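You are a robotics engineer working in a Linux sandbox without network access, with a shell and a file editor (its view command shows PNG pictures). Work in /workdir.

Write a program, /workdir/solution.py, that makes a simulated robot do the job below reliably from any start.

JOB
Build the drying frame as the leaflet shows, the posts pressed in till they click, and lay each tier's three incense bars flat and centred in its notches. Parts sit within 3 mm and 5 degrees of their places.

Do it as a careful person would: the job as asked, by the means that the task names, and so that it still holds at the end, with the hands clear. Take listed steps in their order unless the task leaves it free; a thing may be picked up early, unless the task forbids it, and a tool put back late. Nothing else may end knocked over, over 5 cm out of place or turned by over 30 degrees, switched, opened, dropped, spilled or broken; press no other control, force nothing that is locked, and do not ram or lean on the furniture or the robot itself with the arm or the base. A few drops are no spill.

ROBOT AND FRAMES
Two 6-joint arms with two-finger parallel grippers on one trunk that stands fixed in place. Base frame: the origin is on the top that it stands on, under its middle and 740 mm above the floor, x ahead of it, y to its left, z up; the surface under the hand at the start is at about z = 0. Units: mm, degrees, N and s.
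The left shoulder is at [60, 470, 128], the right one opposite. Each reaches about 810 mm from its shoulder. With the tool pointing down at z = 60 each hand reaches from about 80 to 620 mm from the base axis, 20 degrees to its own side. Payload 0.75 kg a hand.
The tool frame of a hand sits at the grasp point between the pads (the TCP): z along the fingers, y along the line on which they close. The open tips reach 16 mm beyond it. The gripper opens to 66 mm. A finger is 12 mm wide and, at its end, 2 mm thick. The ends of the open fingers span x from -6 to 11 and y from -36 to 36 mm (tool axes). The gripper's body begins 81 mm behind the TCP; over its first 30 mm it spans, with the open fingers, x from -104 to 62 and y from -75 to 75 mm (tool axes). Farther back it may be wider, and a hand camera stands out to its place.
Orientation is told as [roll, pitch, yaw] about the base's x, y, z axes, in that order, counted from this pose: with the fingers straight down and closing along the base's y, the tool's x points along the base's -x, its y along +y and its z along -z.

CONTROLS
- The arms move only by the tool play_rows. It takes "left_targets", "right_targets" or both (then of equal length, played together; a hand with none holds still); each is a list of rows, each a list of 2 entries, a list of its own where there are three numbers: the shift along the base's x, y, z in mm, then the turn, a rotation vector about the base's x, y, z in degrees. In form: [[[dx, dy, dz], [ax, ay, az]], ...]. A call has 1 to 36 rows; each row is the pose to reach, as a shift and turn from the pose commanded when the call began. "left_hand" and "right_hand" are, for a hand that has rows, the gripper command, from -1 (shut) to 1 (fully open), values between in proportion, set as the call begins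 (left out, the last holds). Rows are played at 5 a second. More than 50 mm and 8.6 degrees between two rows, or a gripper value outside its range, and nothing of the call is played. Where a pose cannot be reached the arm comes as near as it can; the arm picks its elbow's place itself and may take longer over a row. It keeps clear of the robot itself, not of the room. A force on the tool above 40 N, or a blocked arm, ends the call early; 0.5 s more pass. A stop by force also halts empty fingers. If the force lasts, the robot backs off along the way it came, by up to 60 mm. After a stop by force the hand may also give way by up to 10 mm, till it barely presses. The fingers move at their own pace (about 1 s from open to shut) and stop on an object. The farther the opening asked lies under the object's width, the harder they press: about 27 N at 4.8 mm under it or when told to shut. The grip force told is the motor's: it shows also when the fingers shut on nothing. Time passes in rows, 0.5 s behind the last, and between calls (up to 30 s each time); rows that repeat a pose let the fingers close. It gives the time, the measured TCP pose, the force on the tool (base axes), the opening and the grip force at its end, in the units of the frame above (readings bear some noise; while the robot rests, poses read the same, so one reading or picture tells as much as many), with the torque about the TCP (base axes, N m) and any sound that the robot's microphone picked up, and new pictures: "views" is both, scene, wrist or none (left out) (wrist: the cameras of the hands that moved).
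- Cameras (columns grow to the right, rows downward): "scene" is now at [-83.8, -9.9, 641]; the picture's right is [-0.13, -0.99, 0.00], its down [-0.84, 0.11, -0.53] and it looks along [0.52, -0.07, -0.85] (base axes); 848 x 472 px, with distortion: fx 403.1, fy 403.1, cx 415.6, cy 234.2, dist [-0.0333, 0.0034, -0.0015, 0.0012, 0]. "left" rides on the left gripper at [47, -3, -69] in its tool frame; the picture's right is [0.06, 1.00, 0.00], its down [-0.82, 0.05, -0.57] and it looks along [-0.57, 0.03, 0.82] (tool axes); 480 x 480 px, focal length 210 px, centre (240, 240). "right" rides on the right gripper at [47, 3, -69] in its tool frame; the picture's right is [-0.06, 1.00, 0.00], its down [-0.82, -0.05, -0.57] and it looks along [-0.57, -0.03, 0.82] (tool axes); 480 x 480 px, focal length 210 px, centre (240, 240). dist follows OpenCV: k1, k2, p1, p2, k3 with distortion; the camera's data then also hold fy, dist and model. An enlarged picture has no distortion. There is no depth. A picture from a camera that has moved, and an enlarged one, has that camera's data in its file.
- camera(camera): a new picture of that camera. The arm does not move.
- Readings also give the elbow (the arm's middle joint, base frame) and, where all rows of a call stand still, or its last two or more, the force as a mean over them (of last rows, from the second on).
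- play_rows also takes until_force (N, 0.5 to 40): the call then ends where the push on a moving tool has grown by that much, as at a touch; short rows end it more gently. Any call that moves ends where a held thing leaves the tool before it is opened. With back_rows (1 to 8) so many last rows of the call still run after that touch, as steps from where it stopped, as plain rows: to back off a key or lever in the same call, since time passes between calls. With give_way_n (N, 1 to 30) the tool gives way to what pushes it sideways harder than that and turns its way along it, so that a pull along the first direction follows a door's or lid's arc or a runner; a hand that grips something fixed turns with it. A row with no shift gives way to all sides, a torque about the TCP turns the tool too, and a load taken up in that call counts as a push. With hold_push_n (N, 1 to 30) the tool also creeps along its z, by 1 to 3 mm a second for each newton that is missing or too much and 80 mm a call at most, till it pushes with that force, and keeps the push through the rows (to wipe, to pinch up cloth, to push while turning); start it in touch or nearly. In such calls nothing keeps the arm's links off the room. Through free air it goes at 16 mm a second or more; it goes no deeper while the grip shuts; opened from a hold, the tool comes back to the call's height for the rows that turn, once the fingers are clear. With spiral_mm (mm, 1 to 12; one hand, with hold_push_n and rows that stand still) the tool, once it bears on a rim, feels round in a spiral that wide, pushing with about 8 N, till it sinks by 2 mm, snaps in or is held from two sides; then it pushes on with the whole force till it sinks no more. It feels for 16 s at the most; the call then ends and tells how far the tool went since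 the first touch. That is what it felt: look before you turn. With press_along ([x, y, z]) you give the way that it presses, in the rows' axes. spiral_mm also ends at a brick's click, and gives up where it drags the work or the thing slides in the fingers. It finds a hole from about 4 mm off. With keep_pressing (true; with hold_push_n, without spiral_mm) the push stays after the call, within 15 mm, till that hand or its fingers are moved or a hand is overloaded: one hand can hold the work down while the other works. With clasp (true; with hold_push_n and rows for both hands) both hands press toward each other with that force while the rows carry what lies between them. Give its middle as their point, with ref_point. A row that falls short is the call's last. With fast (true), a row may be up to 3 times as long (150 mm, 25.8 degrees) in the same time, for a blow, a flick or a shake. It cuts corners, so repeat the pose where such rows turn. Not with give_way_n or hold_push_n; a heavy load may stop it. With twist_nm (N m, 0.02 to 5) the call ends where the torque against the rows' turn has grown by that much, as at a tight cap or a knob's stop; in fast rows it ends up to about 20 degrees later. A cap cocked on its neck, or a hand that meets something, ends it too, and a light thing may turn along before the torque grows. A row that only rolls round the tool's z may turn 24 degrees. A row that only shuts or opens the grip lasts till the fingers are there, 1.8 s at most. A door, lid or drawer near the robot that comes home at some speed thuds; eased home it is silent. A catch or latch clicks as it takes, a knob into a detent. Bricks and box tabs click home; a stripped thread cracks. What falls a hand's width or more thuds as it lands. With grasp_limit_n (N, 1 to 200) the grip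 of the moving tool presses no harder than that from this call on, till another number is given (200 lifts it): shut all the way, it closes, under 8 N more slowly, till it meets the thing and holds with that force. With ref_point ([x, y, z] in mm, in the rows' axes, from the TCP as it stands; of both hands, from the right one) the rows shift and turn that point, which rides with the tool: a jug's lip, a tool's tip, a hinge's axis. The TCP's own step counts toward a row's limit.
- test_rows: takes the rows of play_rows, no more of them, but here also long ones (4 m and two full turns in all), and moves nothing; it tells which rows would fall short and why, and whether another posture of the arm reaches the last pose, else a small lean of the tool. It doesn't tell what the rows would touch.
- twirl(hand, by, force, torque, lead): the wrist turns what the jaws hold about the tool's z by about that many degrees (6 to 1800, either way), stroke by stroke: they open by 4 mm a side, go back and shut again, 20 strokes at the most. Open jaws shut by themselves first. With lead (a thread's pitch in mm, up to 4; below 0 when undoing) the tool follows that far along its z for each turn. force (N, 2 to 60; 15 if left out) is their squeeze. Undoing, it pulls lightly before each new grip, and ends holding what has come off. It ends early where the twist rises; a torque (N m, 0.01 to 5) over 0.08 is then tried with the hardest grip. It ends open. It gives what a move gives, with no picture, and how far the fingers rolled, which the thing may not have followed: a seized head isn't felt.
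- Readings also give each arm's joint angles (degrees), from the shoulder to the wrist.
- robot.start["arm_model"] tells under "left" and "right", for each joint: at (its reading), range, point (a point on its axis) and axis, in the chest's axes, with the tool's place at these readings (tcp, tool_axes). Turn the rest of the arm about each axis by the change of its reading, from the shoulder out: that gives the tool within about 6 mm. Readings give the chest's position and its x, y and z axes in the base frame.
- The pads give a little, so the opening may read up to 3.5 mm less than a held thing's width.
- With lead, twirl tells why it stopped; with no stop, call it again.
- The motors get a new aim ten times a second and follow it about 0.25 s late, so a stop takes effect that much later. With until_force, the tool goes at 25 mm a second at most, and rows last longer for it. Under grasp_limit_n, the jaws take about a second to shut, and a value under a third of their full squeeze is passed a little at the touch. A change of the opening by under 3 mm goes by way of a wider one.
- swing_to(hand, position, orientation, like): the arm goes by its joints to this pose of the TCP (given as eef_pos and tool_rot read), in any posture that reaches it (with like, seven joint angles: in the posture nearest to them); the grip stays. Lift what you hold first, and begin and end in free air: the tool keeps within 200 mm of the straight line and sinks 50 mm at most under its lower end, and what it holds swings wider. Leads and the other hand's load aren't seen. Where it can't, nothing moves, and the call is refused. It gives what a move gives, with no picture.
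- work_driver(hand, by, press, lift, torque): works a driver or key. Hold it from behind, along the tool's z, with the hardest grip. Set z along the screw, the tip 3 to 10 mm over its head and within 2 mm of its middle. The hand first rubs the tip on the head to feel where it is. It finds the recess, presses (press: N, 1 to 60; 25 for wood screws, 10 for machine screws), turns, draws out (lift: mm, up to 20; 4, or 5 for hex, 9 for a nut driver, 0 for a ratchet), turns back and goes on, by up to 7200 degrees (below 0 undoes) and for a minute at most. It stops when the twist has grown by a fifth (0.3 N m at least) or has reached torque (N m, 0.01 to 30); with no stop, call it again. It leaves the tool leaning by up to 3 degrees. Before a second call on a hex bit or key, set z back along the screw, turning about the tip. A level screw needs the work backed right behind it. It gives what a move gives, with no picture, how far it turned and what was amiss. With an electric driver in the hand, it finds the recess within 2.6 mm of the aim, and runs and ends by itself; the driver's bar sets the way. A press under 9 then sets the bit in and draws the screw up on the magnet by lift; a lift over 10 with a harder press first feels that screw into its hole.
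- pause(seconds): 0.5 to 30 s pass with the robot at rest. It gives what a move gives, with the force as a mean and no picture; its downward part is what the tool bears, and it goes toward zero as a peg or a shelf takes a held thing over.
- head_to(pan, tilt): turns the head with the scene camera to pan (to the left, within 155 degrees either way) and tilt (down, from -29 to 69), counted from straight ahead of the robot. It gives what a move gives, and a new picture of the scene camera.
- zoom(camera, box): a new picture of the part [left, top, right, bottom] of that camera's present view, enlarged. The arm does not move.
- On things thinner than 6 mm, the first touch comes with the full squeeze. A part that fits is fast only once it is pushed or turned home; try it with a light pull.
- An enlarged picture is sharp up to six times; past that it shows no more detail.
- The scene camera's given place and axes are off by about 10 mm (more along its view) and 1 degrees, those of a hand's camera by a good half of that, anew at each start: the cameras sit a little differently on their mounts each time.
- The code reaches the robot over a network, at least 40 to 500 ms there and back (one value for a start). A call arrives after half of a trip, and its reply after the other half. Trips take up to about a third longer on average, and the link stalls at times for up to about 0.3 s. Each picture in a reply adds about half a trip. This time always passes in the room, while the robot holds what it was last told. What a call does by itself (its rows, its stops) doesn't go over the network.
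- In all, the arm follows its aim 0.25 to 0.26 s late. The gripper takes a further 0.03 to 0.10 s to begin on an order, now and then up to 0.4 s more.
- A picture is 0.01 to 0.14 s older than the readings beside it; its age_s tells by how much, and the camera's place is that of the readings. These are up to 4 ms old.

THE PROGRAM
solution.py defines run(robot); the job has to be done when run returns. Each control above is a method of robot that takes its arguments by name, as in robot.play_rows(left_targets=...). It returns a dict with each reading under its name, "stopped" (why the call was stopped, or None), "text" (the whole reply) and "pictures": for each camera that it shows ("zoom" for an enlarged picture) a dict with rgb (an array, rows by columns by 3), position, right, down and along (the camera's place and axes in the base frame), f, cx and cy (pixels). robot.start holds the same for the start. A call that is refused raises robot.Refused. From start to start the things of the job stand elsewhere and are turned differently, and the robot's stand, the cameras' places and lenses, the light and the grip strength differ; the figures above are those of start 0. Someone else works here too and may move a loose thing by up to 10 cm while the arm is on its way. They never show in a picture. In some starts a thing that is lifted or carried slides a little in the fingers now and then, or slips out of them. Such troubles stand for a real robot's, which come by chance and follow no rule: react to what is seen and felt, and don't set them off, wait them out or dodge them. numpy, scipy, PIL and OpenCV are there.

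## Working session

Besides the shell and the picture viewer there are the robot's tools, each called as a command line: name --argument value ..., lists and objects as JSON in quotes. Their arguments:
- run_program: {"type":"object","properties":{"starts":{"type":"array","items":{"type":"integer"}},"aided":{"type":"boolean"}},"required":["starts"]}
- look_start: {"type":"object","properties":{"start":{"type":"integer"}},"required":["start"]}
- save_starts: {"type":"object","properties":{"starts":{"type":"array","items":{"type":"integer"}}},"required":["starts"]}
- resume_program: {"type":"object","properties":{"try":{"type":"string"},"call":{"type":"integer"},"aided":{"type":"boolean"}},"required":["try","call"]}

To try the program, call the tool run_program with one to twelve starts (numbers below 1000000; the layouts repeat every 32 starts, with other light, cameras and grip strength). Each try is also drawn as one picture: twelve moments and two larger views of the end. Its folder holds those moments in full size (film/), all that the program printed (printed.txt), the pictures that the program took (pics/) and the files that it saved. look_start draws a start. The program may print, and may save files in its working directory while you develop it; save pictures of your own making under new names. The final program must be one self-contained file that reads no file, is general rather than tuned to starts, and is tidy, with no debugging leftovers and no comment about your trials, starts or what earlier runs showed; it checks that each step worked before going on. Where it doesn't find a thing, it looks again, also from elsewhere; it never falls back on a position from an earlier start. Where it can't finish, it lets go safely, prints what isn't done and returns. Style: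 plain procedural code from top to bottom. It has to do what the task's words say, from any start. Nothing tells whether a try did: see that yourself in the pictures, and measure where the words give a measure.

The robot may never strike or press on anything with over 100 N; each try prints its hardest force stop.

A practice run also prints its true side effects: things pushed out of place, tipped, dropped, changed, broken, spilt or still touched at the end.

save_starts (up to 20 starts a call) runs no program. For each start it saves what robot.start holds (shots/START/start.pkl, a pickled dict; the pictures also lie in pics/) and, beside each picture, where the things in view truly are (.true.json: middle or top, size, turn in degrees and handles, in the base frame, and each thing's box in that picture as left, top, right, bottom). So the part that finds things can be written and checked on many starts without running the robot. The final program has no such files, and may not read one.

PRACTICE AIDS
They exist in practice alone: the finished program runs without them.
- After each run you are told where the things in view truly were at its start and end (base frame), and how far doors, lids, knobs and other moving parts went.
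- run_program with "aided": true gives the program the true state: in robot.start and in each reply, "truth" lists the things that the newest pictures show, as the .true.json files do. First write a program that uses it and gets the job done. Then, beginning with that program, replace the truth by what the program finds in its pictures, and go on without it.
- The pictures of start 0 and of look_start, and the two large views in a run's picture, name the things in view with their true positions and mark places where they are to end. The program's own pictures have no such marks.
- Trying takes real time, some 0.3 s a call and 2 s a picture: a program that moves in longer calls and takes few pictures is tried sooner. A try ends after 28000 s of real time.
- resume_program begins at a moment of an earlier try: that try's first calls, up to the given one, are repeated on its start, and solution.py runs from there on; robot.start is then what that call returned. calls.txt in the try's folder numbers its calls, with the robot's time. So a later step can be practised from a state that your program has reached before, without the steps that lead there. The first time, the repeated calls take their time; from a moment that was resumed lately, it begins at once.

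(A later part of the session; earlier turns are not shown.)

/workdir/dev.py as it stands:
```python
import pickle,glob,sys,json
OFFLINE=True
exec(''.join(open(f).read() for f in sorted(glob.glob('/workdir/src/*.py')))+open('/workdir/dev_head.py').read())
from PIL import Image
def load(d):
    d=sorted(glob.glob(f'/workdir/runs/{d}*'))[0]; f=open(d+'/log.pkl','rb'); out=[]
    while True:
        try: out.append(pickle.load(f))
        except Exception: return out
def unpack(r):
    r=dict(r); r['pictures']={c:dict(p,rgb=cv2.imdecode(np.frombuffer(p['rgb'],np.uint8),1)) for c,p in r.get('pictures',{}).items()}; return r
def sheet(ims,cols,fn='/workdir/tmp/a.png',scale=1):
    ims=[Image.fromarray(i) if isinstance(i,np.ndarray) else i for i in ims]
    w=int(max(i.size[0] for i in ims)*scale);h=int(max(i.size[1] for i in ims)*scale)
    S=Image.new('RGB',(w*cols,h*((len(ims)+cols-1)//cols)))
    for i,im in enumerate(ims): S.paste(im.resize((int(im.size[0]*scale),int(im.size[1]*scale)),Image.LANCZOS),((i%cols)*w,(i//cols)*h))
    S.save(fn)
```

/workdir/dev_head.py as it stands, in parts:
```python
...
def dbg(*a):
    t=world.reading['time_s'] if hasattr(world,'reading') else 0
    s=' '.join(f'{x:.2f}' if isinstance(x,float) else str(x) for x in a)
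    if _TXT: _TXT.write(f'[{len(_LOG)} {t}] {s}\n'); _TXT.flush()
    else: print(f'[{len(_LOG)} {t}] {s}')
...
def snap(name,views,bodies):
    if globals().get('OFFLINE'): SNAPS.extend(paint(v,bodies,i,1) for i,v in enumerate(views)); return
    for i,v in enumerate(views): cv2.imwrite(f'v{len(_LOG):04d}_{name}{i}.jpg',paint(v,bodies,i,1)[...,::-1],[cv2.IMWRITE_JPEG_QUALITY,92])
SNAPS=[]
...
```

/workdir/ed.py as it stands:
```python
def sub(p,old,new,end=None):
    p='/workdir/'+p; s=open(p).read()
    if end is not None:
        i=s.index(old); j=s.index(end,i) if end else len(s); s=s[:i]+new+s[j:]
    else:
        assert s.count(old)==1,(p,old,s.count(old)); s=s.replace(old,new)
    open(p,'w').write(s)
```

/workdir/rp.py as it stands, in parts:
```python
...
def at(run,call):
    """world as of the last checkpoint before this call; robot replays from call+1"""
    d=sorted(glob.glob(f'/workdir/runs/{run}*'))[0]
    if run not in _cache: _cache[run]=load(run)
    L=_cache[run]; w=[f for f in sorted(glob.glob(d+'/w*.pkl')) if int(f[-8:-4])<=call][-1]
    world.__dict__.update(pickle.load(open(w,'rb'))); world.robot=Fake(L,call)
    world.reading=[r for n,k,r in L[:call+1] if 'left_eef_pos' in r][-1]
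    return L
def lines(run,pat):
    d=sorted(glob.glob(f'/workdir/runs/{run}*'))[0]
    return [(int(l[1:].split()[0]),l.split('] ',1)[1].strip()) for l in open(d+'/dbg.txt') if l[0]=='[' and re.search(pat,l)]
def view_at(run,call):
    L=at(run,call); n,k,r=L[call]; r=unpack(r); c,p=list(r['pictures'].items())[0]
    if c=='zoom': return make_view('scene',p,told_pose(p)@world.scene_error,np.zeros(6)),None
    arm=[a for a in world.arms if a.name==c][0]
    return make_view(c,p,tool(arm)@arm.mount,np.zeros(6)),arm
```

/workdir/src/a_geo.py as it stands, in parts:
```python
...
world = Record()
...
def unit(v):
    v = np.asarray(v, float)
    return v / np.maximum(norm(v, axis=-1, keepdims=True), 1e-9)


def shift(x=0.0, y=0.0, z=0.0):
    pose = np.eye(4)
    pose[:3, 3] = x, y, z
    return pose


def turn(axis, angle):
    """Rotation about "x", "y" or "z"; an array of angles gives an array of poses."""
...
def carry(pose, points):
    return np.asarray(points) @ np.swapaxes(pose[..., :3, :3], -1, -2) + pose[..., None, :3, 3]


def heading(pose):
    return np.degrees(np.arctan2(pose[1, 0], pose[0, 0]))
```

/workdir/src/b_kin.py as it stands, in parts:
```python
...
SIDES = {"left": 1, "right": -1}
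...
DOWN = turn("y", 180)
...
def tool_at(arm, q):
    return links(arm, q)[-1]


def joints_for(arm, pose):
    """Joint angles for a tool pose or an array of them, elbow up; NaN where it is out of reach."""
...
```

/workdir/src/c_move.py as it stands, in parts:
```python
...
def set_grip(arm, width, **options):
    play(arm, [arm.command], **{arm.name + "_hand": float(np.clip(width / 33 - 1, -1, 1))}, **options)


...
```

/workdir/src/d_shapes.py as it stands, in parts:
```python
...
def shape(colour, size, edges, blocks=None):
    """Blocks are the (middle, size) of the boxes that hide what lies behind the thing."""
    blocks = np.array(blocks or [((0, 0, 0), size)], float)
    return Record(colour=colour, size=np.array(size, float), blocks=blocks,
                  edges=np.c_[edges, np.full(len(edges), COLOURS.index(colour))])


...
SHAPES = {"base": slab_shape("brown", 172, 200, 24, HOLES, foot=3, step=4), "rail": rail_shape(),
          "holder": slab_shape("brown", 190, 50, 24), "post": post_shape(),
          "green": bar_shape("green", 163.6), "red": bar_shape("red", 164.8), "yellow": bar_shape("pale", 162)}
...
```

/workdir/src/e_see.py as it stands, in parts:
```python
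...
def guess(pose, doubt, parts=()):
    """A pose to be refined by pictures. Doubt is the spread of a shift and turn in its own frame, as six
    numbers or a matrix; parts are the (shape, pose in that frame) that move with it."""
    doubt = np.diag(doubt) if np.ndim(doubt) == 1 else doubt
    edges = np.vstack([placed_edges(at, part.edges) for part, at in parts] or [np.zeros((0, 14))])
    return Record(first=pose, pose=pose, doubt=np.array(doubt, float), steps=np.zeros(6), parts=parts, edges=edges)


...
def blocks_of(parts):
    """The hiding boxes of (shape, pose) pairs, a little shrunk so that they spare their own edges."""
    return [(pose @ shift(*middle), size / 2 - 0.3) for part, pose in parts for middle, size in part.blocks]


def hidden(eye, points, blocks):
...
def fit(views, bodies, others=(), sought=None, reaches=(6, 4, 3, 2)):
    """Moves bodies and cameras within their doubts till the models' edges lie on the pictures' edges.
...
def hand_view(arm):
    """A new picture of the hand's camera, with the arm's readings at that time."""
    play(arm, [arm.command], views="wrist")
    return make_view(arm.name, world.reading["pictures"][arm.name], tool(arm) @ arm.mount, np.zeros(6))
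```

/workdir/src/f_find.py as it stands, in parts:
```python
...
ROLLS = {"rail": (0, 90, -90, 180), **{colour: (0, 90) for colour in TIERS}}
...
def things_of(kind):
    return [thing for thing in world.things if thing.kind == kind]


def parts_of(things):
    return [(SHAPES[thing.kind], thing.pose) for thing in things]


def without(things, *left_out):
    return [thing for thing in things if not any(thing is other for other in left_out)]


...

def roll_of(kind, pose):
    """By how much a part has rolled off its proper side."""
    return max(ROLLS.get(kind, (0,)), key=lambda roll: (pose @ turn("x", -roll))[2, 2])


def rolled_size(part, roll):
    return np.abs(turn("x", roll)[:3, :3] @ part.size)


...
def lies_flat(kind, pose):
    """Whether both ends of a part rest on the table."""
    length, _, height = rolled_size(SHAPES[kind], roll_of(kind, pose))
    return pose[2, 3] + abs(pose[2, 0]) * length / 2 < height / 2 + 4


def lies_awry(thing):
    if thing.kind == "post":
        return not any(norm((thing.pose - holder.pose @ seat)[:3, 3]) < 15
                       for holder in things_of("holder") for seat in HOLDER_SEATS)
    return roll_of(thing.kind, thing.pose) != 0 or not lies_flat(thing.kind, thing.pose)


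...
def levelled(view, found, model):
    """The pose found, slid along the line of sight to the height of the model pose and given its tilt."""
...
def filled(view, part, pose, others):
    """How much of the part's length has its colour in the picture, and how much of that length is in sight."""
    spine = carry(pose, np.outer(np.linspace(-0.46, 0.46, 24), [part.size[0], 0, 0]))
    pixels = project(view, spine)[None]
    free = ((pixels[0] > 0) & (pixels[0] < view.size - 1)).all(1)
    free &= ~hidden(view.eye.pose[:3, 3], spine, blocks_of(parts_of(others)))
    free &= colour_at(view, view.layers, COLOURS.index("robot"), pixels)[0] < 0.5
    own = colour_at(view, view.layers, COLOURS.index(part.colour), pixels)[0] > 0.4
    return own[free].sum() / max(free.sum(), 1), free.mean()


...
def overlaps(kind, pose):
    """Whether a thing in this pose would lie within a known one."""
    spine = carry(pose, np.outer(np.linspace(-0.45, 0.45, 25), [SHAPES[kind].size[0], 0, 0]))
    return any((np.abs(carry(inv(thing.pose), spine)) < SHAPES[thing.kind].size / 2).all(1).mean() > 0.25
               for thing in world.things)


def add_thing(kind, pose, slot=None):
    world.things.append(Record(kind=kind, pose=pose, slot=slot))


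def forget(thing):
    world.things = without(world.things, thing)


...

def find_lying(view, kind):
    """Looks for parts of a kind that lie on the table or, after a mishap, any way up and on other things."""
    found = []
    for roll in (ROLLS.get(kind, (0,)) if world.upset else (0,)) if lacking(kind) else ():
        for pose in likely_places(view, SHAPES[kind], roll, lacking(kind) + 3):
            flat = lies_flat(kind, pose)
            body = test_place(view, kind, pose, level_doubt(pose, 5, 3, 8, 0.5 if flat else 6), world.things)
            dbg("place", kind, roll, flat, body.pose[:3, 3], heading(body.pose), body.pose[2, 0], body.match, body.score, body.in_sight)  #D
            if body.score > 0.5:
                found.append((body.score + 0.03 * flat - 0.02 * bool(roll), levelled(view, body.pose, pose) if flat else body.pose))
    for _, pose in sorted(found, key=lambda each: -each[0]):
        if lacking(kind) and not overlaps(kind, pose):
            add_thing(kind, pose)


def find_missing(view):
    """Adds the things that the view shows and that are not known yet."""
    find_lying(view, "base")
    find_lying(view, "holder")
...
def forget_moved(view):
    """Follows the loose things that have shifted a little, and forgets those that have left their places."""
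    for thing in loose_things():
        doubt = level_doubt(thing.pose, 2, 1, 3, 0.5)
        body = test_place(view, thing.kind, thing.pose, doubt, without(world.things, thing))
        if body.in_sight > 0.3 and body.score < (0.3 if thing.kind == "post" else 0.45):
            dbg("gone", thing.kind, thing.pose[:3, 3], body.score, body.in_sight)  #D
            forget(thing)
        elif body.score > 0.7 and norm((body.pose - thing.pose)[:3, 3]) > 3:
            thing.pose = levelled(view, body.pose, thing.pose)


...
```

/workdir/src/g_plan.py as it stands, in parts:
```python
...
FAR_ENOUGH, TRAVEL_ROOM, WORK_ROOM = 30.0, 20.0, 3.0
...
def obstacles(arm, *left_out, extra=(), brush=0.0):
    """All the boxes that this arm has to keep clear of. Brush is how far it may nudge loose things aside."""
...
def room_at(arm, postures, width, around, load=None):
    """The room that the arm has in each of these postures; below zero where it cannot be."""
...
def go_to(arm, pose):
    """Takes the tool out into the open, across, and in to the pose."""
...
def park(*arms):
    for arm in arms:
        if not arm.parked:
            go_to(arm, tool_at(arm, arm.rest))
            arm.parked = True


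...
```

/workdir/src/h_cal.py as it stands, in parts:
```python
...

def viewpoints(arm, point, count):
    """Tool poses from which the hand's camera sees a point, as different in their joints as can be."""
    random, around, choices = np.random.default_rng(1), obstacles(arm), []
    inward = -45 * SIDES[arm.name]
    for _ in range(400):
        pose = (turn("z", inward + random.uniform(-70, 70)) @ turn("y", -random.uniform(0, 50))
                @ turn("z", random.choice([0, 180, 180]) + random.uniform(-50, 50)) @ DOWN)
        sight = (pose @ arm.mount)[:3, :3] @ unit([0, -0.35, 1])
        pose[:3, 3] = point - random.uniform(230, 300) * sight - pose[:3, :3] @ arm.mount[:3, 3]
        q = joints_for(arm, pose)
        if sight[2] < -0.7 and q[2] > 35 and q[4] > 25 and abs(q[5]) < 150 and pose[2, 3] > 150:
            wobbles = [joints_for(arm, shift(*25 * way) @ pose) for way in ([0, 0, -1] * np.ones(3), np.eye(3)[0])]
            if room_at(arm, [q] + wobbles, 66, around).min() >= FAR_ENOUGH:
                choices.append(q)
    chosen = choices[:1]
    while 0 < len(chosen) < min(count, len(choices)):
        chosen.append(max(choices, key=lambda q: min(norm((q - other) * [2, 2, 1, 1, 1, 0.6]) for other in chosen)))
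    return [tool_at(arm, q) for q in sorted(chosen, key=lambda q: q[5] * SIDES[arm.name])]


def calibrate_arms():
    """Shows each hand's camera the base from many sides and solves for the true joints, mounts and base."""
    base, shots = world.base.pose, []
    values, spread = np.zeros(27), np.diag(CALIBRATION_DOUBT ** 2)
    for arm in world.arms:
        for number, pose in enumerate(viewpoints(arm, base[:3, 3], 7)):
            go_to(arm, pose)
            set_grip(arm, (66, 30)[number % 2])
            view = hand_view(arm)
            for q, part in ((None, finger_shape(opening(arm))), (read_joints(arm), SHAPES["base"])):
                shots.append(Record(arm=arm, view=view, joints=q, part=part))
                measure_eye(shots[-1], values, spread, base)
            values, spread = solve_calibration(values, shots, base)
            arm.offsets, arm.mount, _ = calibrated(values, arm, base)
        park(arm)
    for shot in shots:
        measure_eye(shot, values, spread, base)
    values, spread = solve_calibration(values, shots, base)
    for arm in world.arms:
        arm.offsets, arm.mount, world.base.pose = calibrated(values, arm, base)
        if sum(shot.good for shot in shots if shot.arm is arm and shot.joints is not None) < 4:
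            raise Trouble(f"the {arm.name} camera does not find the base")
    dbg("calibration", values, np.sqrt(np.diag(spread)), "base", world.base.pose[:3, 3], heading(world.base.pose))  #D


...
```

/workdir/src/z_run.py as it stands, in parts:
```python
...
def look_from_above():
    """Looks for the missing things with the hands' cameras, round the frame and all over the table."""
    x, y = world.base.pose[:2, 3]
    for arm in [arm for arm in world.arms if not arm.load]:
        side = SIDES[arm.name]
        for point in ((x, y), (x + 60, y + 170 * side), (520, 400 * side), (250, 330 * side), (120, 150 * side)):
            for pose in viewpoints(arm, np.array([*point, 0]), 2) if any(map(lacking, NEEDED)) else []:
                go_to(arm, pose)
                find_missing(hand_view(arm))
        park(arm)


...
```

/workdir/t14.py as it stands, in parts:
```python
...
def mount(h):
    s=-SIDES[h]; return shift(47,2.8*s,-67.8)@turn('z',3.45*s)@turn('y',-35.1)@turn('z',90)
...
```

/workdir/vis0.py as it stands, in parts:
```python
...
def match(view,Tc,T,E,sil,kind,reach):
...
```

View /workdir/tmp/a.png

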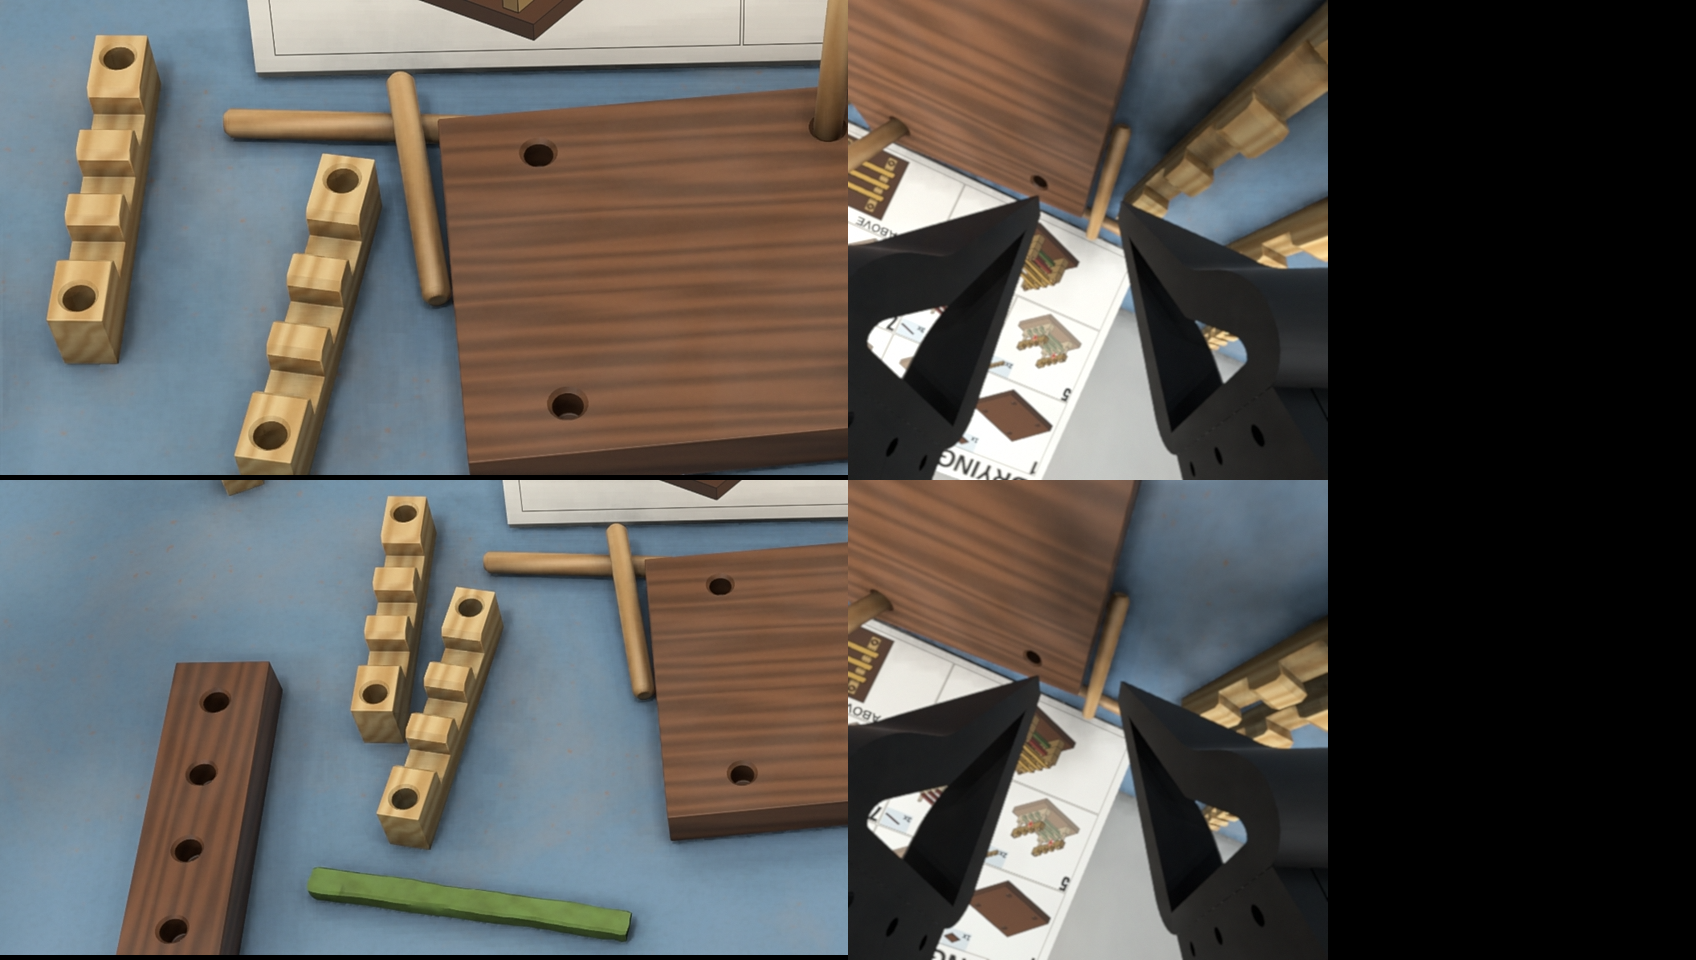

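```bash
cd /workdir && for s in 1 3; do grep -n "INJECT\|MISHAP\|\] plan\|\] place post.* 0\.[5-9][0-9] [01]\.[0-9]*$\|('holder\|shut" runs/019_start$s/dbg.txt | sed -e "s/('rail.*('yellow'[^)]*)//" | cut -c1-220 | head -22; echo; done;  grep -n "INJECT\|MISHAP\|\] plan\|shut\|\] look\|gone\|\] down" runs/019_start2/dbg.txt | cut -c1-170 | sed -n '/INJECT/,$p' | grep -v "rail"
```

```text
116:[54 146.5] [('holder', [434.0, 262.0], 1), ('post', [365.0, 261.0], 112), ('post', [411.0, 262.0], -180), ('post', [457.0, 263.0], 161), ('post', [503.0, 264.0], 153), ]
117:[54 146.5] plan post left 2.16 [364.76 260.94  63.  ] [ 46.01   0.   -10.96] [-0.71  0.    0.71] 36.00 True [ 63. -60.  52.]
122:[61 185.2] shut 10.70 33.10 [ 0.46 -0.16  0.1  -0.25 -0.11  0.05]
123:[64 193.0] INJECT post [368.94 235.35 112.71] [ 0.99 -0.05 -0.12]
124:[68 197.3] MISHAP the post has slipped out
135:[73 205.2] [('holder', [434.0, 263.0], 1), ('post', [411.0, 262.0], -180), ('post', [457.0, 263.0], 161), ('post', [503.0, 264.0], 153), , ('post', [376.0, 261.0], 69)]
136:[73 205.2] plan post left 7.70 [376.31 260.65  29.91] [ 39.53   0.   -14.58] [-0.61  0.    0.79] 26.00 True [ 63. -60.  52.]
142:[81 228.4] shut 10.40 32.80 [-0.4  -0.1   0.33 -0.08  0.   -0.13]
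143:[84 239.8] INJECT post [465.28 -93.95 116.48] [ 1.   -0.05  0.05]
145:[88 244.3] MISHAP the post has slipped out
152:[93 252.5] place post 0 False [420.53 -45.51  28.86] 132.96 -0.02 [0.8] 0.80 1.00
154:[93 252.5] place post 0 False [450.83 -69.62  19.51] 139.04 0.17 [0.59] 0.59 0.38
156:[93 252.5] [('holder', [434.0, 263.0], 1), ('post', [411.0, 262.0], -180), ('post', [457.0, 263.0], 161), ('post', [503.0, 264.0], 153), , ('post', [421.0, -46.0], 133)]
157:[93 252.5] plan post left 2.84 [457.27 262.67  62.97] [ 44.53   0.   -11.65] [-0.61  0.    0.79] 36.00 True [ 63. -60.  52.]
162:[100 284.9] shut 10.50 32.80 [-0.34  0.99  0.68 -0.09 -0.32  0.14]
179:[119 329.1] plan post left 2.17 [411.   261.75  62.98] [48.64  0.   -9.03] [-0.87  0.    0.5 ] 36.00 True [-63. -60.  52.]
185:[128 358.0] shut 10.80 32.40 [ 0.62 -1.46  0.64 -0.2   0.04 -0.19]
205:[148 403.4] plan post left 1.02 [503.39 263.52  62.94] [48.64  0.   -9.03] [-0.87  0.    0.5 ] 36.00 True [63. 60. 52.]
212:[157 427.5] shut 10.60 33.20 [-1.06 -0.23  1.67 -0.16 -0.09 -0.33]
230:[173 457.9] MISHAP no way to bring a post to its place
232:[174 457.9] [('holder', [430.0, 265.0], 2), , ('post', [421.0, -46.0], 133)]
237:[175 457.9] MISHAP no way to bring a post to its place

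118:[54 146.8] [('holder', [492.0, 278.0], -1), ('post', [422.0, 279.0], 107), ('post', [468.0, 278.0], 171), ('post', [515.0, 277.0], -168), ('post', [561.0, 277.0], 170), ]
119:[54 146.8] plan post left 2.61 [560.85 276.75  62.92] [ 46.01   0.   -10.96] [-0.71  0.    0.71] 36.00 True [ 63. -60.  52.]
124:[61 185.7] shut 10.50 33.50 [-0.3   0.11 -1.85 -0.03  0.31 -0.03]
154:[90 240.4] plan post left 0.80 [514.6  277.49  62.94] [48.64  0.   -9.03] [-0.87  0.    0.5 ] 36.00 True [-63. -60.  52.]
159:[98 265.6] shut 10.40 32.90 [ 0.16 -1.47 -0.14  0.04 -0.22 -0.1 ]
160:[102 280.1] INJECT post [473.22  16.02 137.69] [ 0.6  -0.22 -0.77]
161:[106 284.6] MISHAP the post has slipped out
168:[111 291.9] place post 0 False [442.83   6.58  28.13] 8.35 0.01 [0.94] 0.94 1.00
170:[111 291.9] place post 0 True [ 627.09 -184.     10.55] 170.06 0.00 [0.53] 0.53 0.33
172:[111 291.9] [('holder', [491.0, 278.0], -1), ('post', [422.0, 279.0], 107), ('post', [468.0, 278.0], 171), , ('post', [443.0, 7.0], 8)]
175:[112 291.9] plan post left 0.88 [468.37 278.12  62.97] [48.64  0.   -9.03] [-0.87  0.    0.5 ] 36.00 True [-63. -60.  52.]
180:[120 325.8] shut 10.40 33.00 [ 1.47  0.03  1.6  -0.14 -0.3   0.04]
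181:[123 339.0] INJECT post [473.79  32.06 140.72] [ 0.44 -0.5  -0.75]
182:[127 343.5] MISHAP the post has slipped out
190:[132 350.4] place post 0 False [477.5   26.28  26.51] 2.58 0.01 [0.94] 0.94 1.00
191:[132 350.4] place post 0 False [493.76  26.81  26.79] 2.69 -0.28 [0.9] 0.90 0.79
192:[132 350.4] place post 0 False [467.55  25.71  40.94] 2.56 0.06 [0.77] 0.77 1.00
193:[132 350.4] place post 0 True [641.52  55.49   9.95] 3.67 -0.00 [0.61] 0.52 0.50
194:[132 350.4] [('holder', [491.0, 278.0], -1), ('post', [422.0, 279.0], 107), , ('post', [443.0, 7.0], 8), ('post', [478.0, 26.0], 3)]
197:[133 350.4] plan post left 2.14 [422.45 278.72  63.  ] [48.64  0.   -9.03] [-0.87  0.    0.5 ] 36.00 True [-63. -60.  52.]
202:[140 383.3] shut 10.40 33.20 [ 0.58  0.27  0.37 -0.01 -0.06  0.24]
222:[160 422.6] MISHAP no way to bring a post to its place

198:[147 426.3] INJECT post [304.6  295.1  135.12] [ 0.91 -0.28  0.3 ]
199:[151 431.8] MISHAP the post has slipped out
215:[157 439.8] plan post left 6.06 [317.99 220.98  20.6 ] [ 39.53   0.   -14.58] [-0.61  0.    0.79] 36.00 True [-63.  60.  52.]
216:[160 458.8] look post [-1.67  8.74 -3.95  1.22  2.03 -0.41] [0.76] [88.] 0.76 1.00
217:[162 462.3] look post [ 0.61  0.52 -0.48 -0.15 -0.3  -0.53] [0.76] [84.] 0.76 1.00
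220:[164 467.9] down [ 0.23 -0.27  0.41]
221:[166 470.8] shut 0.00 19.00 [ 2.79 -1.57  3.25 -0.66 -0.1   0.12]
222:[167 472.4] MISHAP the post does not lie between the fingers as it should
238:[172 479.3] plan post left 13.53 [330.16 224.37   6.  ] [10.04  0.   12.19] [-0.13  0.   -0.99] 26.00 True [-63.  60.  52.]
239:[175 500.0] look post [-1.03  0.34 -0.09 -0.01 -0.02 -0.01] [1.] [98.] 1.00 1.00
244:[179 508.9] down [0.52 0.4  0.55]
245:[181 511.6] shut 10.80 24.00 [ 0.52  0.14  0.66  0.07 -0.07  0.15]
268:[203 568.6] down [0.52 0.38 0.13]
269:[205 571.4] shut 21.30 23.50 [ 0.59 -0.23  0.25 -0.09 -0.12 -0.  ]
290:[229 639.2] down [-0.22  0.41 -0.6 ]
291:[231 641.9] shut 21.30 24.10 [-0.58  0.19 -0.48  0.19  0.15 -0.14]
307:[247 686.4] plan green left 1.27 [243.3  150.82   5.5 ] [-9.51  0.   12.99] [-0.26  0.   -0.97] 39.00 True [ 0.   0.  32.5]
308:[250 701.1] look green [-0.92  0.03  0.17  0.07  0.   -0.2 ] [0.98] [122.] 0.98 1.00
311:[252 706.5] down [-0.47  0.23  0.13]
312:[254 710.1] shut 13.90 11.70 [-0.71 -0.24  0.39 -0.22  0.06 -0.13]
313:[256 716.5] INJECT green [266.62   5.1  137.53] [-0.17  0.14  0.98]
315:[260 722.2] MISHAP the green has slipped out
324:[265 730.1] plan green left 2.73 [237.22   2.99  13.15] [21.51 15.99  0.  ] [ 0.26 -0.97 -0.  ] 35.00 False [110.    50.    10.03]
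325:[268 754.1] look green [ 0.53  0.15 -0.01  0.04 -0.01  0.76] [0.63] [84.] 0.63 1.00
329:[271 761.4] down [0.26 0.37 0.59]
330:[273 764.7] shut 13.80 11.40 [ 0.33 -0.9   1.53 -0.13 -0.11  0.07]
331:[274 766.0] MISHAP the green does not lie between the fingers as it should
334:[277 774.3] plan green left 6.08 [245.3    3.17  11.14] [-29.36   0.    15.11] [ 0.38  0.   -0.92] 39.00 True [ 0.   0.  32.5]
335:[280 785.9] look green [ 0.56 -1.44  1.12 -1.09 -0.37 -2.28] [0.48] [122.] 0.48 1.00
339:[283 793.2] down [-0.11 -0.61  0.72]
340:[285 796.8] shut 10.10 12.30 [ 0.74 -1.42  0.97 -0.25 -0.13 -0.  ]
341:[286 798.1] MISHAP the green does not lie between the fingers as it should
344:[289 806.2] plan green left 3.28 [245.86   1.72  14.25] [-27.73  17.54   0.  ] [ 0.26 -0.97 -0.  ] 35.00 False [110.     0.    10.03]
345:[292 824.6] look green [-0.02  3.72  5.38  0.85 -0.31  0.66] [0.88] [122.] 0.88 1.00
346:[294 828.0] look green [ 0.1   0.21  2.31 -0.21 -0.42  0.2 ] [0.88] [122.] 0.88 1.00
349:[296 833.1] down [ 1.89 -1.35  0.46]
350:[298 836.6] shut 0.10 0.70 [ 1.1  -0.91  0.68 -0.1   0.15  0.14]
351:[299 838.0] MISHAP the green does not lie between the fingers as it should
360:[303 845.7] plan green right 3.60 [244.47   3.46  10.76] [33.04 15.89  0.  ] [-0.13 -0.99 -0.  ] 35.00 False [110.     0.    10.03]
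361:[306 869.4] look green [ 2.24  0.27  2.21  1.08  0.28 -1.44] [0.83] [90.] 0.83 0.88
364:[308 874.6] down [ 0.22 -0.37  0.13]
365:[310 878.1] shut 0.00 1.40 [ 0.62 -0.1   1.11 -0.18 -0.02  0.03]
366:[311 879.5] MISHAP the green does not lie between the fingers as it should
375:[315 888.4] plan green left 5.36 [244.95   3.56   9.79] [29.36 18.11  0.  ] [-0.38 -0.92 -0.  ] 35.00 False [110.   150.    10.03]
376:[318 910.8] look green [-0.01  1.8   5.69  0.2  -0.07 -1.76] [0.93] [122.] 0.93 1.00
379:[320 916.0] down [-0.45  0.54  0.37]
380:[322 919.7] shut 0.10 11.40 [ 0.46  1.32  0.55  0.25 -0.2  -0.14]
381:[323 921.1] MISHAP the green does not lie between the fingers as it should
389:[326 926.3] plan green right 5.47 [244.85   3.51  10.01] [34.49 15.99  0.  ] [-0.26 -0.97 -0.  ] 35.00 False [110.     0.    10.03]
390:[329 950.5] look green [ 1.68  0.05  2.56  1.2   0.26 -1.35] [0.8] [96.] 0.80 0.96
393:[331 955.9] down [-0.   -0.18 -0.52]
394:[333 959.2] shut 10.20 10.60 [-0.33 -1.24 -1.51 -0.15  0.16  0.03]
396:[337 976.5] MISHAP the green has slipped out
398:[342 988.7] gone red [226.5  -59.87   5.5 ] 0.36 1.00
409:[343 988.7] plan red right 2.15 [212.08 -58.6    7.5 ] [12.5 15.5  0. ] [-0. -1. -0.] 35.00 False [ 210.   -125.     10.03]
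410:[346 1013.0] look red [-0.84 -0.06  0.    0.   -0.    0.14] [0.49] [108.] 0.49 1.00
415:[350 1022.2] down [ 0.03 -0.05  0.94]
416:[352 1025.5] shut 14.10 11.50 [ 0.57  0.34  1.    0.15 -0.17  0.04]
417:[353 1026.7] MISHAP the red does not lie between the fingers as it should
420:[356 1034.3] plan green left 1.57 [183.44 265.67   5.5 ] [-9.51  0.   12.99] [-0.26  0.   -0.97] 39.00 True [ 0.   0.  32.5]
421:[359 1047.1] look green [-0.9  -1.28  0.04 -0.05 -0.    0.12] [0.98] [122.] 0.98 1.00
425:[362 1054.2] down [-0.28 -0.13 -0.78]
426:[364 1058.1] shut 13.70 11.60 [-0.41  0.06 -0.78 -0.06 -0.01 -0.18]
427:[367 1070.7] INJECT green [400.28  87.72 198.78] [ 0.41 -0.07  0.91]
429:[371 1076.4] MISHAP the green has slipped out
440:[376 1083.7] plan green left 1.72 [422.48 104.26  34.72] [21.04 15.89  0.  ] [-0.13 -0.99 -0.  ] 35.00 False [160.   175.    10.03]
441:[379 1108.9] look green [-0.87  1.    0.03  0.24  0.12  1.16] [0.49] [106.] 0.49 1.00
445:[382 1116.3] down [-0.42 -0.18 -1.75]
446:[384 1120.1] shut 13.90 11.20 [-0.   -0.59 -2.16  0.    0.03  0.07]
447:[385 1121.4] MISHAP the green does not lie between the fingers as it should
450:[388 1128.5] plan green left 1.08 [421.61 105.26  32.75] [-9.51  0.   12.99] [-0.26  0.   -0.97] 39.00 True [ 0.   0.  32.5]
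451:[391 1139.8] look green [-2.72 -3.19  1.22  0.82 -0.56  0.42] [1.] [111.] 1.00 1.00
454:[393 1145.3] down [-0.34 -0.21  0.62]
455:[395 1149.2] shut 13.90 11.90 [-0.5   0.17  0.29  0.04  0.06 -0.31]
467:[410 1184.4] plan green left 2.96 [297.6 146.8   5.5] [-9.51  0.   12.99] [-0.26  0.   -0.97] 39.00 True [-34.    0.   32.5]
468:[413 1194.1] look green [-1.2  -0.65  0.29  0.09 -0.    0.4 ] [0.96] [122.] 0.96 1.00
471:[415 1199.5] down [-0.29  1.35 -0.83]
472:[417 1203.0] shut 13.90 11.70 [-0.7   0.34 -0.47  0.05  0.24  0.17]
491:[436 1246.5] plan green right 14.92 [103.28   3.59   5.5 ] [-3.73  0.   14.54] [ 0.26  0.   -0.97] 39.00 True [34.   0.  32.5]
492:[441 1265.8] look green [-0.85  1.91 -0.05  0.01 -0.01  0.13] [0.98] [108.] 0.98 0.96
495:[443 1271.6] down [0.68 0.26 1.76]
496:[445 1275.3] shut 13.80 11.60 [ 0.63  0.13  1.97  0.12 -0.21 -0.03]
```

```bash
cd /workdir && cp -r src old/src_019 && python3 - <<'EOF'
from ed import sub
sub('src/h_cal.py','def viewpoints(arm, point, count):','''def viewpoints(arm, point, distance):
    """Postures in which the hand's camera looks down on a point from about that far."""
    random, around, postures = np.random.default_rng(1), obstacles(arm), []
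    inward = -45 * SIDES[arm.name]
    for _ in range(400):
        pose = (turn("z", inward + random.uniform(-70, 70)) @ turn("y", -random.uniform(0, 50))
                @ turn("z", random.choice([0, 180, 180]) + random.uniform(-50, 50)) @ DOWN)
        sight = (pose @ arm.mount)[:3, :3] @ unit([0, -0.35, 1])
        pose[:3, 3] = point - distance * random.uniform(1, 1.3) * sight - pose[:3, :3] @ arm.mount[:3, 3]
        q = joints_for(arm, pose)
        if sight[2] < -0.7 and q[2] > 35 and q[4] > 25 and abs(q[5]) < 150 and pose[2, 3] > distance - 80:
            wobbles = [joints_for(arm, wobble @ pose) for wobble in (shift(z=-25), shift(25))]
            if room_at(arm, [q] + wobbles, 66, around).min() >= FAR_ENOUGH:
                postures.append(q)
    return postures


def varied_viewpoints(arm, point, count):
    """Tool poses from which the hand's camera sees a point, as different in their joints as can be."""
    postures, weights = viewpoints(arm, point, 230), [2, 2, 1, 1, 1, 0.6]
    chosen = postures[:1]
    while 0 < len(chosen) < min(count, len(postures)):
        chosen.append(max(postures, key=lambda q: min(norm((q - other) * weights) for other in chosen)))
    return [tool_at(arm, q) for q in sorted(chosen, key=lambda q: q[5] * SIDES[arm.name])]


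''','def calibrate_arms')
sub('src/h_cal.py','enumerate(viewpoints(arm, base[:3, 3], 7))','enumerate(varied_viewpoints(arm, base[:3, 3], 7))')
sub('src/z_run.py','in viewpoints(arm, np.array','in varied_viewpoints(arm, np.array')
sub('src/f_find.py','def find_lying(view, kind):','''def sight_doubt(view, pose):
    """The doubt that one picture leaves about a part: in depth, in tilt toward the camera, and in roll."""
    ray = unit((inv(pose) @ view.eye.pose)[:3, 3])
    ways = np.c_[np.r_[10 * ray, 0, 0, 0], np.r_[0, 0, 0, 8 * unit(np.cross(ray, [1, 0, 0]))],
                 np.diag([2, 0.7, 0.7, 8, 0.7, 0.7])]
    return np.linalg.cholesky(ways @ ways.T)


def second_view(thing, first):
    """A hand's view of a lying part, some 40 degrees round it from the first view; None if there is none."""
    def bearing(eye):
        _, side, up = (turn("z", -heading(thing.pose)) @ (eye - thing.pose)[:, 3])[:3]
        return np.degrees(np.arctan2(side, up))

    wanted = bearing(first.eye.pose) - 40 * np.sign(bearing(first.eye.pose))
    spine, blocks = spine_of(SHAPES[thing.kind], thing.pose), blocks_of(parts_of(without(world.things, thing)))
    options = []
    for arm in [arm for arm in world.arms if not arm.load]:
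        for q in viewpoints(arm, thing.pose[:3, 3], 170):
            eye = tool_at(arm, q) @ arm.mount
            cost = abs(bearing(eye) - wanted) + 50 * hidden(eye[:3, 3], spine, blocks).mean()
            options.append((cost + norm(q - arm.rest) / 10, arm, tool_at(arm, q)))
    if not options:
        return None
    _, arm, pose = min(options, key=lambda each: each[0])
    set_grip(arm, 66)
    go_to(arm, pose)
    view = hand_view(arm)
    park(arm)
    return view


def triangulate(thing, first, second):
    """Fits a lying part to two views at once, in each way that it may have rolled."""
    part, others, eye, bodies = SHAPES[thing.kind], without(world.things, thing), second.eye.pose, []
    for roll in ROLLS.get(thing.kind, (0,)):
        pose = thing.pose @ turn("x", roll - roll_of(thing.kind, thing.pose))
        body = guess(pose, sight_doubt(first, pose), [(part, np.eye(4))])
        second.eye = guess(eye, [1.2, 1.2, 1.2, 0.1, 0.1, 0.1])
        fit([first], [body], parts_of(others), sought=[], reaches=(8, 4))
        fit([second, first], [body], parts_of(others))
        body.score = body.match.mean() * filled(second, part, body.pose, others)[0] ** 2
        dbg("two views", roll, body.pose[:3, 3], body.pose[2, :2], body.match, body.shown, body.score, second.eye.steps[:3])  #D
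        snap(f"two{roll}_", [second, first], [body])  #D
        bodies.append(body)
    return max(bodies, key=lambda body: body.score)


def examine(thing, first):
    """One picture tells little about how a fallen part lies, so a second one has to bear it out."""
    second = second_view(thing, first)
    if second:
        body = triangulate(thing, first, second)
        thing.pose, roll = body.pose, roll_of(thing.kind, body.pose)
        if body.score < 0.45:
            forget(thing)
        elif lies_flat(thing.kind, body.pose):
            flat = shift(z=rolled_size(SHAPES[thing.kind], roll)[2] / 2) @ turn("z", heading(body.pose))
            thing.pose = levelled(first, body.pose, flat @ turn("x", roll))


def find_lying(view, kind):''')
sub('src/f_find.py','''            add_thing(kind, pose)


def find_missing''','''            add_thing(kind, pose)
            if world.upset and kind != "holder":
                examine(world.things[-1], view)


def find_missing''')
sub('src/f_find.py','''def roll_of(kind, pose):''','''def spine_of(part, pose):
    return carry(pose, np.outer(np.linspace(-0.46, 0.46, 24), [part.size[0], 0, 0]))


def roll_of(kind, pose):''')
sub('src/f_find.py','''    spine = carry(pose, np.outer(np.linspace(-0.46, 0.46, 24), [part.size[0], 0, 0]))
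''','''    spine = spine_of(part, pose)
''')
sub('src/f_find.py','''    spine = carry(pose, np.outer(np.linspace(-0.45, 0.45, 25), [SHAPES[kind].size[0], 0, 0]))
''','''    spine = spine_of(SHAPES[kind], pose)
''')
sub('src/f_find.py','elif body.score > 0.7 and','elif min(body.score, body.match[0]) > 0.7 and')
EOF
cat > t45.py <<'EOF'
exec(open('rp.py').read())
# stereo from the scene zoom that found a part and the hover view
def case(run,zoom,hand,kind):
    second,arm=view_at(run,hand); things=list(world.things); first,_=view_at(run,zoom); world.things=things
    L=at(run,hand); plan=[l for c,l in lines(run,r'\] plan') if c<hand][-1]; p=np.array(plan.split('[')[1].split(']')[0].split(),float)
    thing=min(things_of(kind),key=lambda t:norm(t.pose[:3,3]-p))
    print(run,zoom,hand,'mono',thing.pose[:3,3],thing.pose[2,:2],roll_of(kind,thing.pose))
    tr=[t for t in L[zoom][2]['truth'] if norm(np.array(t['centre'])-p)<25]; print('  truth',[(t['centre'],t['yaw'],t['tilt'],t['foot_top_z']) for t in tr])
    triangulate(thing,first,second)
case('019_start0',151,155,'post')
case('019_start0',164,168,'post')
case('019_start2',156,160,'post')
case('019_start2',264,268,'green')
case('019_start2',302,306,'green')
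case('019_start2',314,318,'green')
case('019_start2',343,346,'red')
case('019_start2',375,379,'green')
EOF
python3 - <<'EOF'
exec(open('/workdir/dev.py').read())
L=load('019_start2'); print([i for i,(n,k,r) in enumerate(L) if n=='zoom' and i>150])
EOF
python3 t45.py
```

```text
[155, 156, 157, 170, 171, 172, 186, 189, 198, 210, 214, 222, 236, 240, 247, 264, 265, 277, 289, 302, 303, 314, 315, 325, 326, 342, 343, 356, 375, 376, 388, 400, 403, 410, 422, 426, 436, 451, 455, 462]
019_start0 151 155 mono [451.71  81.9   21.22] [-0.25 -0.04] 0
  truth []
[0 426.8] two views 0 [470.13  84.83   1.46] [-0.13 -0.06] [0.78 0.83] [79. 76.] 0.81 [-0.89 -1.31 -0.48]
019_start0 164 168 mono [448.12  81.32  24.13] [-0.27 -0.03] 0
  truth []
[0 469.2] two views 0 [460.95  83.49  10.33] [ 0.09 -0.04] [0.68 0.66] [98. 98.] 0.57 [-1.42 -0.65 -0.  ]
019_start2 156 160 mono [317.99 220.98  20.6 ] [0.05 0.04] 0
  truth []
[0 458.8] two views 0 [327.65 226.28   5.83] [-0.01  0.03] [1.   0.67] [89. 97.] 0.84 [ 0.61  0.54 -0.35]
019_start2 264 268 mono [237.22   2.99  13.15] [0.07 0.98] 90
  truth [([233.0, 3.0, 15.0], -75.0, 18, [0.0, 31.0])]
[0 754.1] two views 0 [235.61   2.56  16.18] [0.11 0.2 ] [0.96 0.98] [122. 122.] 0.97 [-0.13  0.17  0.41]
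[0 754.1] two views 90 [238.05   2.89  12.08] [0.1  0.99] [0.5  0.95] [106. 110.] 0.73 [-0.06 -0.    0.  ]
019_start2 302 306 mono [244.47   3.46  10.76] [0.07 1.  ] 90
  truth [([243.0, 3.0, 7.0], -75.0, 90, [0.0, 15.0])]
[0 869.4] two views 0 [246.19   2.92   8.34] [0.04 0.02] [0.41 0.98] [ 96. 108.] 0.69 [ 0.29 -0.21 -0.04]
[0 869.4] two views 90 [246.07   3.16   8.6 ] [-0.01  1.  ] [0.64 0.97] [ 90. 120.] 0.81 [-0.03 -0.02  0.03]
019_start2 314 318 mono [244.95   3.56   9.79] [0.06 1.  ] 90
  truth [([243.0, 3.0, 7.0], -75.0, 90, [0.0, 15.0])]
[0 910.8] two views 0 [247.02   3.67   6.31] [-0.03  0.03] [0.61 0.98] [119. 118.] 0.80 [-0.54 -0.16  0.32]
[0 910.8] two views 90 [243.52   4.25  13.01] [-0.  1.] [0.87 0.97] [122. 120.] 0.92 [-1.32 -0.69  0.48]
019_start2 343 346 mono [212.08 -58.6    7.5 ] [0. 1.] 90
  truth [([211.0, -59.0, 6.0], -86.0, 0, [0.0, 11.0])]
[0 1013.0] two views 0 [214.01 -58.87   6.13] [ 0.01 -0.07] [0.99 0.98] [119.  62.] 0.99 [0.23 0.27 0.26]
[0 1013.0] two views 90 [209.34 -59.46   9.23] [0.01 0.88] [0.96 0.5 ] [124.  80.] 0.73 [-3.6   0.71 -0.14]
019_start2 375 379 mono [422.48 104.26  34.72] [-0.36  0.93] 90
  truth [([418.0, 98.0, 33.0], -137.0, 21, [0.0, 67.0])]
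[0 1108.9] two views 0 [420.5  101.96  35.39] [-0.34  0.14] [0.96 0.99] [115. 110.] 0.97 [ 0.1   1.01 -0.46]
[0 1108.9] two views 90 [421.29 103.65  36.23] [-0.33  0.94] [0.43 0.97] [122. 113.] 0.70 [-0.19 -0.   -0.01]
```

```bash
cd /workdir && python3 - <<'EOF'
from ed import sub
sub('src/f_find.py','''    """Fits a lying part to two views at once, in each way that it may have rolled."""
    part, others, eye, bodies = SHAPES[thing.kind], without(world.things, thing), second.eye.pose, []
''','''    """Ties the second view to the things around, and fits a part to both views in each way that it may have rolled."""
    part, others = SHAPES[thing.kind], without(world.things, thing, *[arm.load for arm in world.arms])
    landmarks = [other for other in others if other.slot is not None or not lies_awry(other)]
    second.eye = guess(second.eye.pose, [2, 2, 2, 0.2, 0.2, 0.2])
    fit([second], [guess(np.eye(4), np.zeros(6), parts_of(landmarks))], parts_of([thing]), sought=[])
    dbg("tied", second.eye.doubt @ second.eye.steps)  #D
    eye, bodies = second.eye.pose, []
''')
sub('src/f_find.py','[1.2, 1.2, 1.2, 0.1, 0.1, 0.1]','[0.7, 0.7, 0.7, 0.1, 0.1, 0.1]')
sub('src/f_find.py','some 40 degrees','some 50 degrees')
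sub('src/f_find.py','- 40 * np.sign','- 50 * np.sign')
EOF
python3 t45.py
```

```text
019_start0 151 155 mono [451.71  81.9   21.22] [-0.25 -0.04] 0
  truth []
[0 426.8] tied [-2.61 -0.72  2.68 -0.01  0.07 -0.08]
[0 426.8] two views 0 [460.73  83.45  11.16] [-0.16 -0.15] [0.6  0.74] [90. 89.] 0.61 [ 0.81  0.11 -0.13]
019_start0 164 168 mono [448.12  81.32  24.13] [-0.27 -0.03] 0
  truth []
[0 469.2] tied [-2.23 -0.31  2.43  0.    0.05 -0.11]
[0 469.2] two views 0 [461.64  83.56   9.64] [ 0.08 -0.06] [0.64 0.66] [98. 98.] 0.55 [ 0.27 -0.01 -0.05]
019_start2 156 160 mono [317.99 220.98  20.6 ] [0.05 0.04] 0
  truth []
[0 458.8] tied [ 0.54  0.67  0.81  0.11  0.04 -0.07]
[0 458.8] two views 0 [327.78 226.21   5.8 ] [-0.01  0.04] [1.   0.67] [89. 97.] 0.84 [ 0.09  0.05 -0.4 ]
019_start2 264 268 mono [237.22   2.99  13.15] [0.07 0.98] 90
  truth [([233.0, 3.0, 15.0], -75.0, 18, [0.0, 31.0])]
[0 754.1] tied [ 0.67 -0.11  0.22 -0.01  0.03  0.05]
[0 754.1] two views 0 [235.74   2.72  16.04] [0.11 0.25] [1.   0.98] [122. 122.] 0.99 [-0.42  0.16  0.44]
[0 754.1] two views 90 [238.66   2.91  10.92] [0.09 0.99] [0.5  0.95] [106. 111.] 0.72 [-0.11 -0.01  0.01]
019_start2 302 306 mono [244.47   3.46  10.76] [0.07 1.  ] 90
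  truth [([243.0, 3.0, 7.0], -75.0, 90, [0.0, 15.0])]
[0 869.4] tied [ 0.67 -1.43 -0.15  0.01 -0.08 -0.01]
[0 869.4] two views 0 [247.19   3.48   7.17] [ 0.02 -0.01] [0.54 0.98] [101. 118.] 0.76 [ 0.78 -0.54  0.02]
[0 869.4] two views 90 [245.56   3.02   9.62] [-0.01  1.  ] [0.67 0.97] [ 90. 120.] 0.82 [-0.   -0.02  0.03]
019_start2 314 318 mono [244.95   3.56   9.79] [0.06 1.  ] 90
  truth [([243.0, 3.0, 7.0], -75.0, 90, [0.0, 15.0])]
[0 910.8] tied [ 1.01 -0.49  0.85 -0.03 -0.12 -0.11]
[0 910.8] two views 0 [247.65   3.63   5.38] [-0.04  0.07] [0.61 0.98] [122. 118.] 0.80 [-0.5  -0.27  0.13]
[0 910.8] two views 90 [246.23   3.85   7.99] [-0.01  0.99] [1.   0.97] [122. 120.] 0.98 [-0.18 -0.09  0.12]
019_start2 343 346 mono [212.08 -58.6    7.5 ] [0. 1.] 90
  truth [([211.0, -59.0, 6.0], -86.0, 0, [0.0, 11.0])]
[0 1013.0] tied [ 1.35 -0.13  0.67 -0.18 -0.1  -0.07]
[0 1013.0] two views 0 [214.39 -58.9    5.32] [ 0.01 -0.06] [0.99 1.  ] [124.  62.] 1.00 [-0.41 -0.32  0.14]
[0 1013.0] two views 90 [212.44 -59.16   3.07] [0.   0.85] [0.93 0.71] [124.  78.] 0.82 [-2.6   0.45  0.13]
019_start2 375 379 mono [422.48 104.26  34.72] [-0.36  0.93] 90
  truth [([418.0, 98.0, 33.0], -137.0, 21, [0.0, 67.0])]
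[0 1108.9] tied [-1.39  0.01 -0.25 -0.15  0.15  0.17]
[0 1108.9] two views 0 [421.62 101.94  34.3 ] [-0.36  0.09] [0.66 0.99] [110. 110.] 0.83 [ 0.45  0.78 -0.23]
[0 1108.9] two views 90 [429.09 104.75  26.97] [-0.34  0.94] [0.46 0.98] [103. 112.] 0.72 [ 0.14 -0.    0.01]
```

```bash
cd /workdir && sed -e '/^case(.019_start2/d' t45.py > tmp/t.py && cat >> tmp/t.py <<'EOF'
case('019_start2',302,306,'green')
sheet([SNAPS[0][80:280,180:340],SNAPS[1][50:330,300:524],SNAPS[2][80:280,180:340],SNAPS[3][20:300,530:754],SNAPS[6][100:300,160:320]],5,scale=1.7)
ims=[cv2.resize(i,None,fx=600/i.shape[0],fy=600/i.shape[0],interpolation=cv2.INTER_CUBIC) for i in [SNAPS[0][80:280,200:320],SNAPS[1][50:330,320:488],SNAPS[2][80:280,200:320],SNAPS[6][60:340,160:328]]]
sheet(ims,4)
EOF
python3 tmp/t.py >/dev/null
```

```text
(no output)
```

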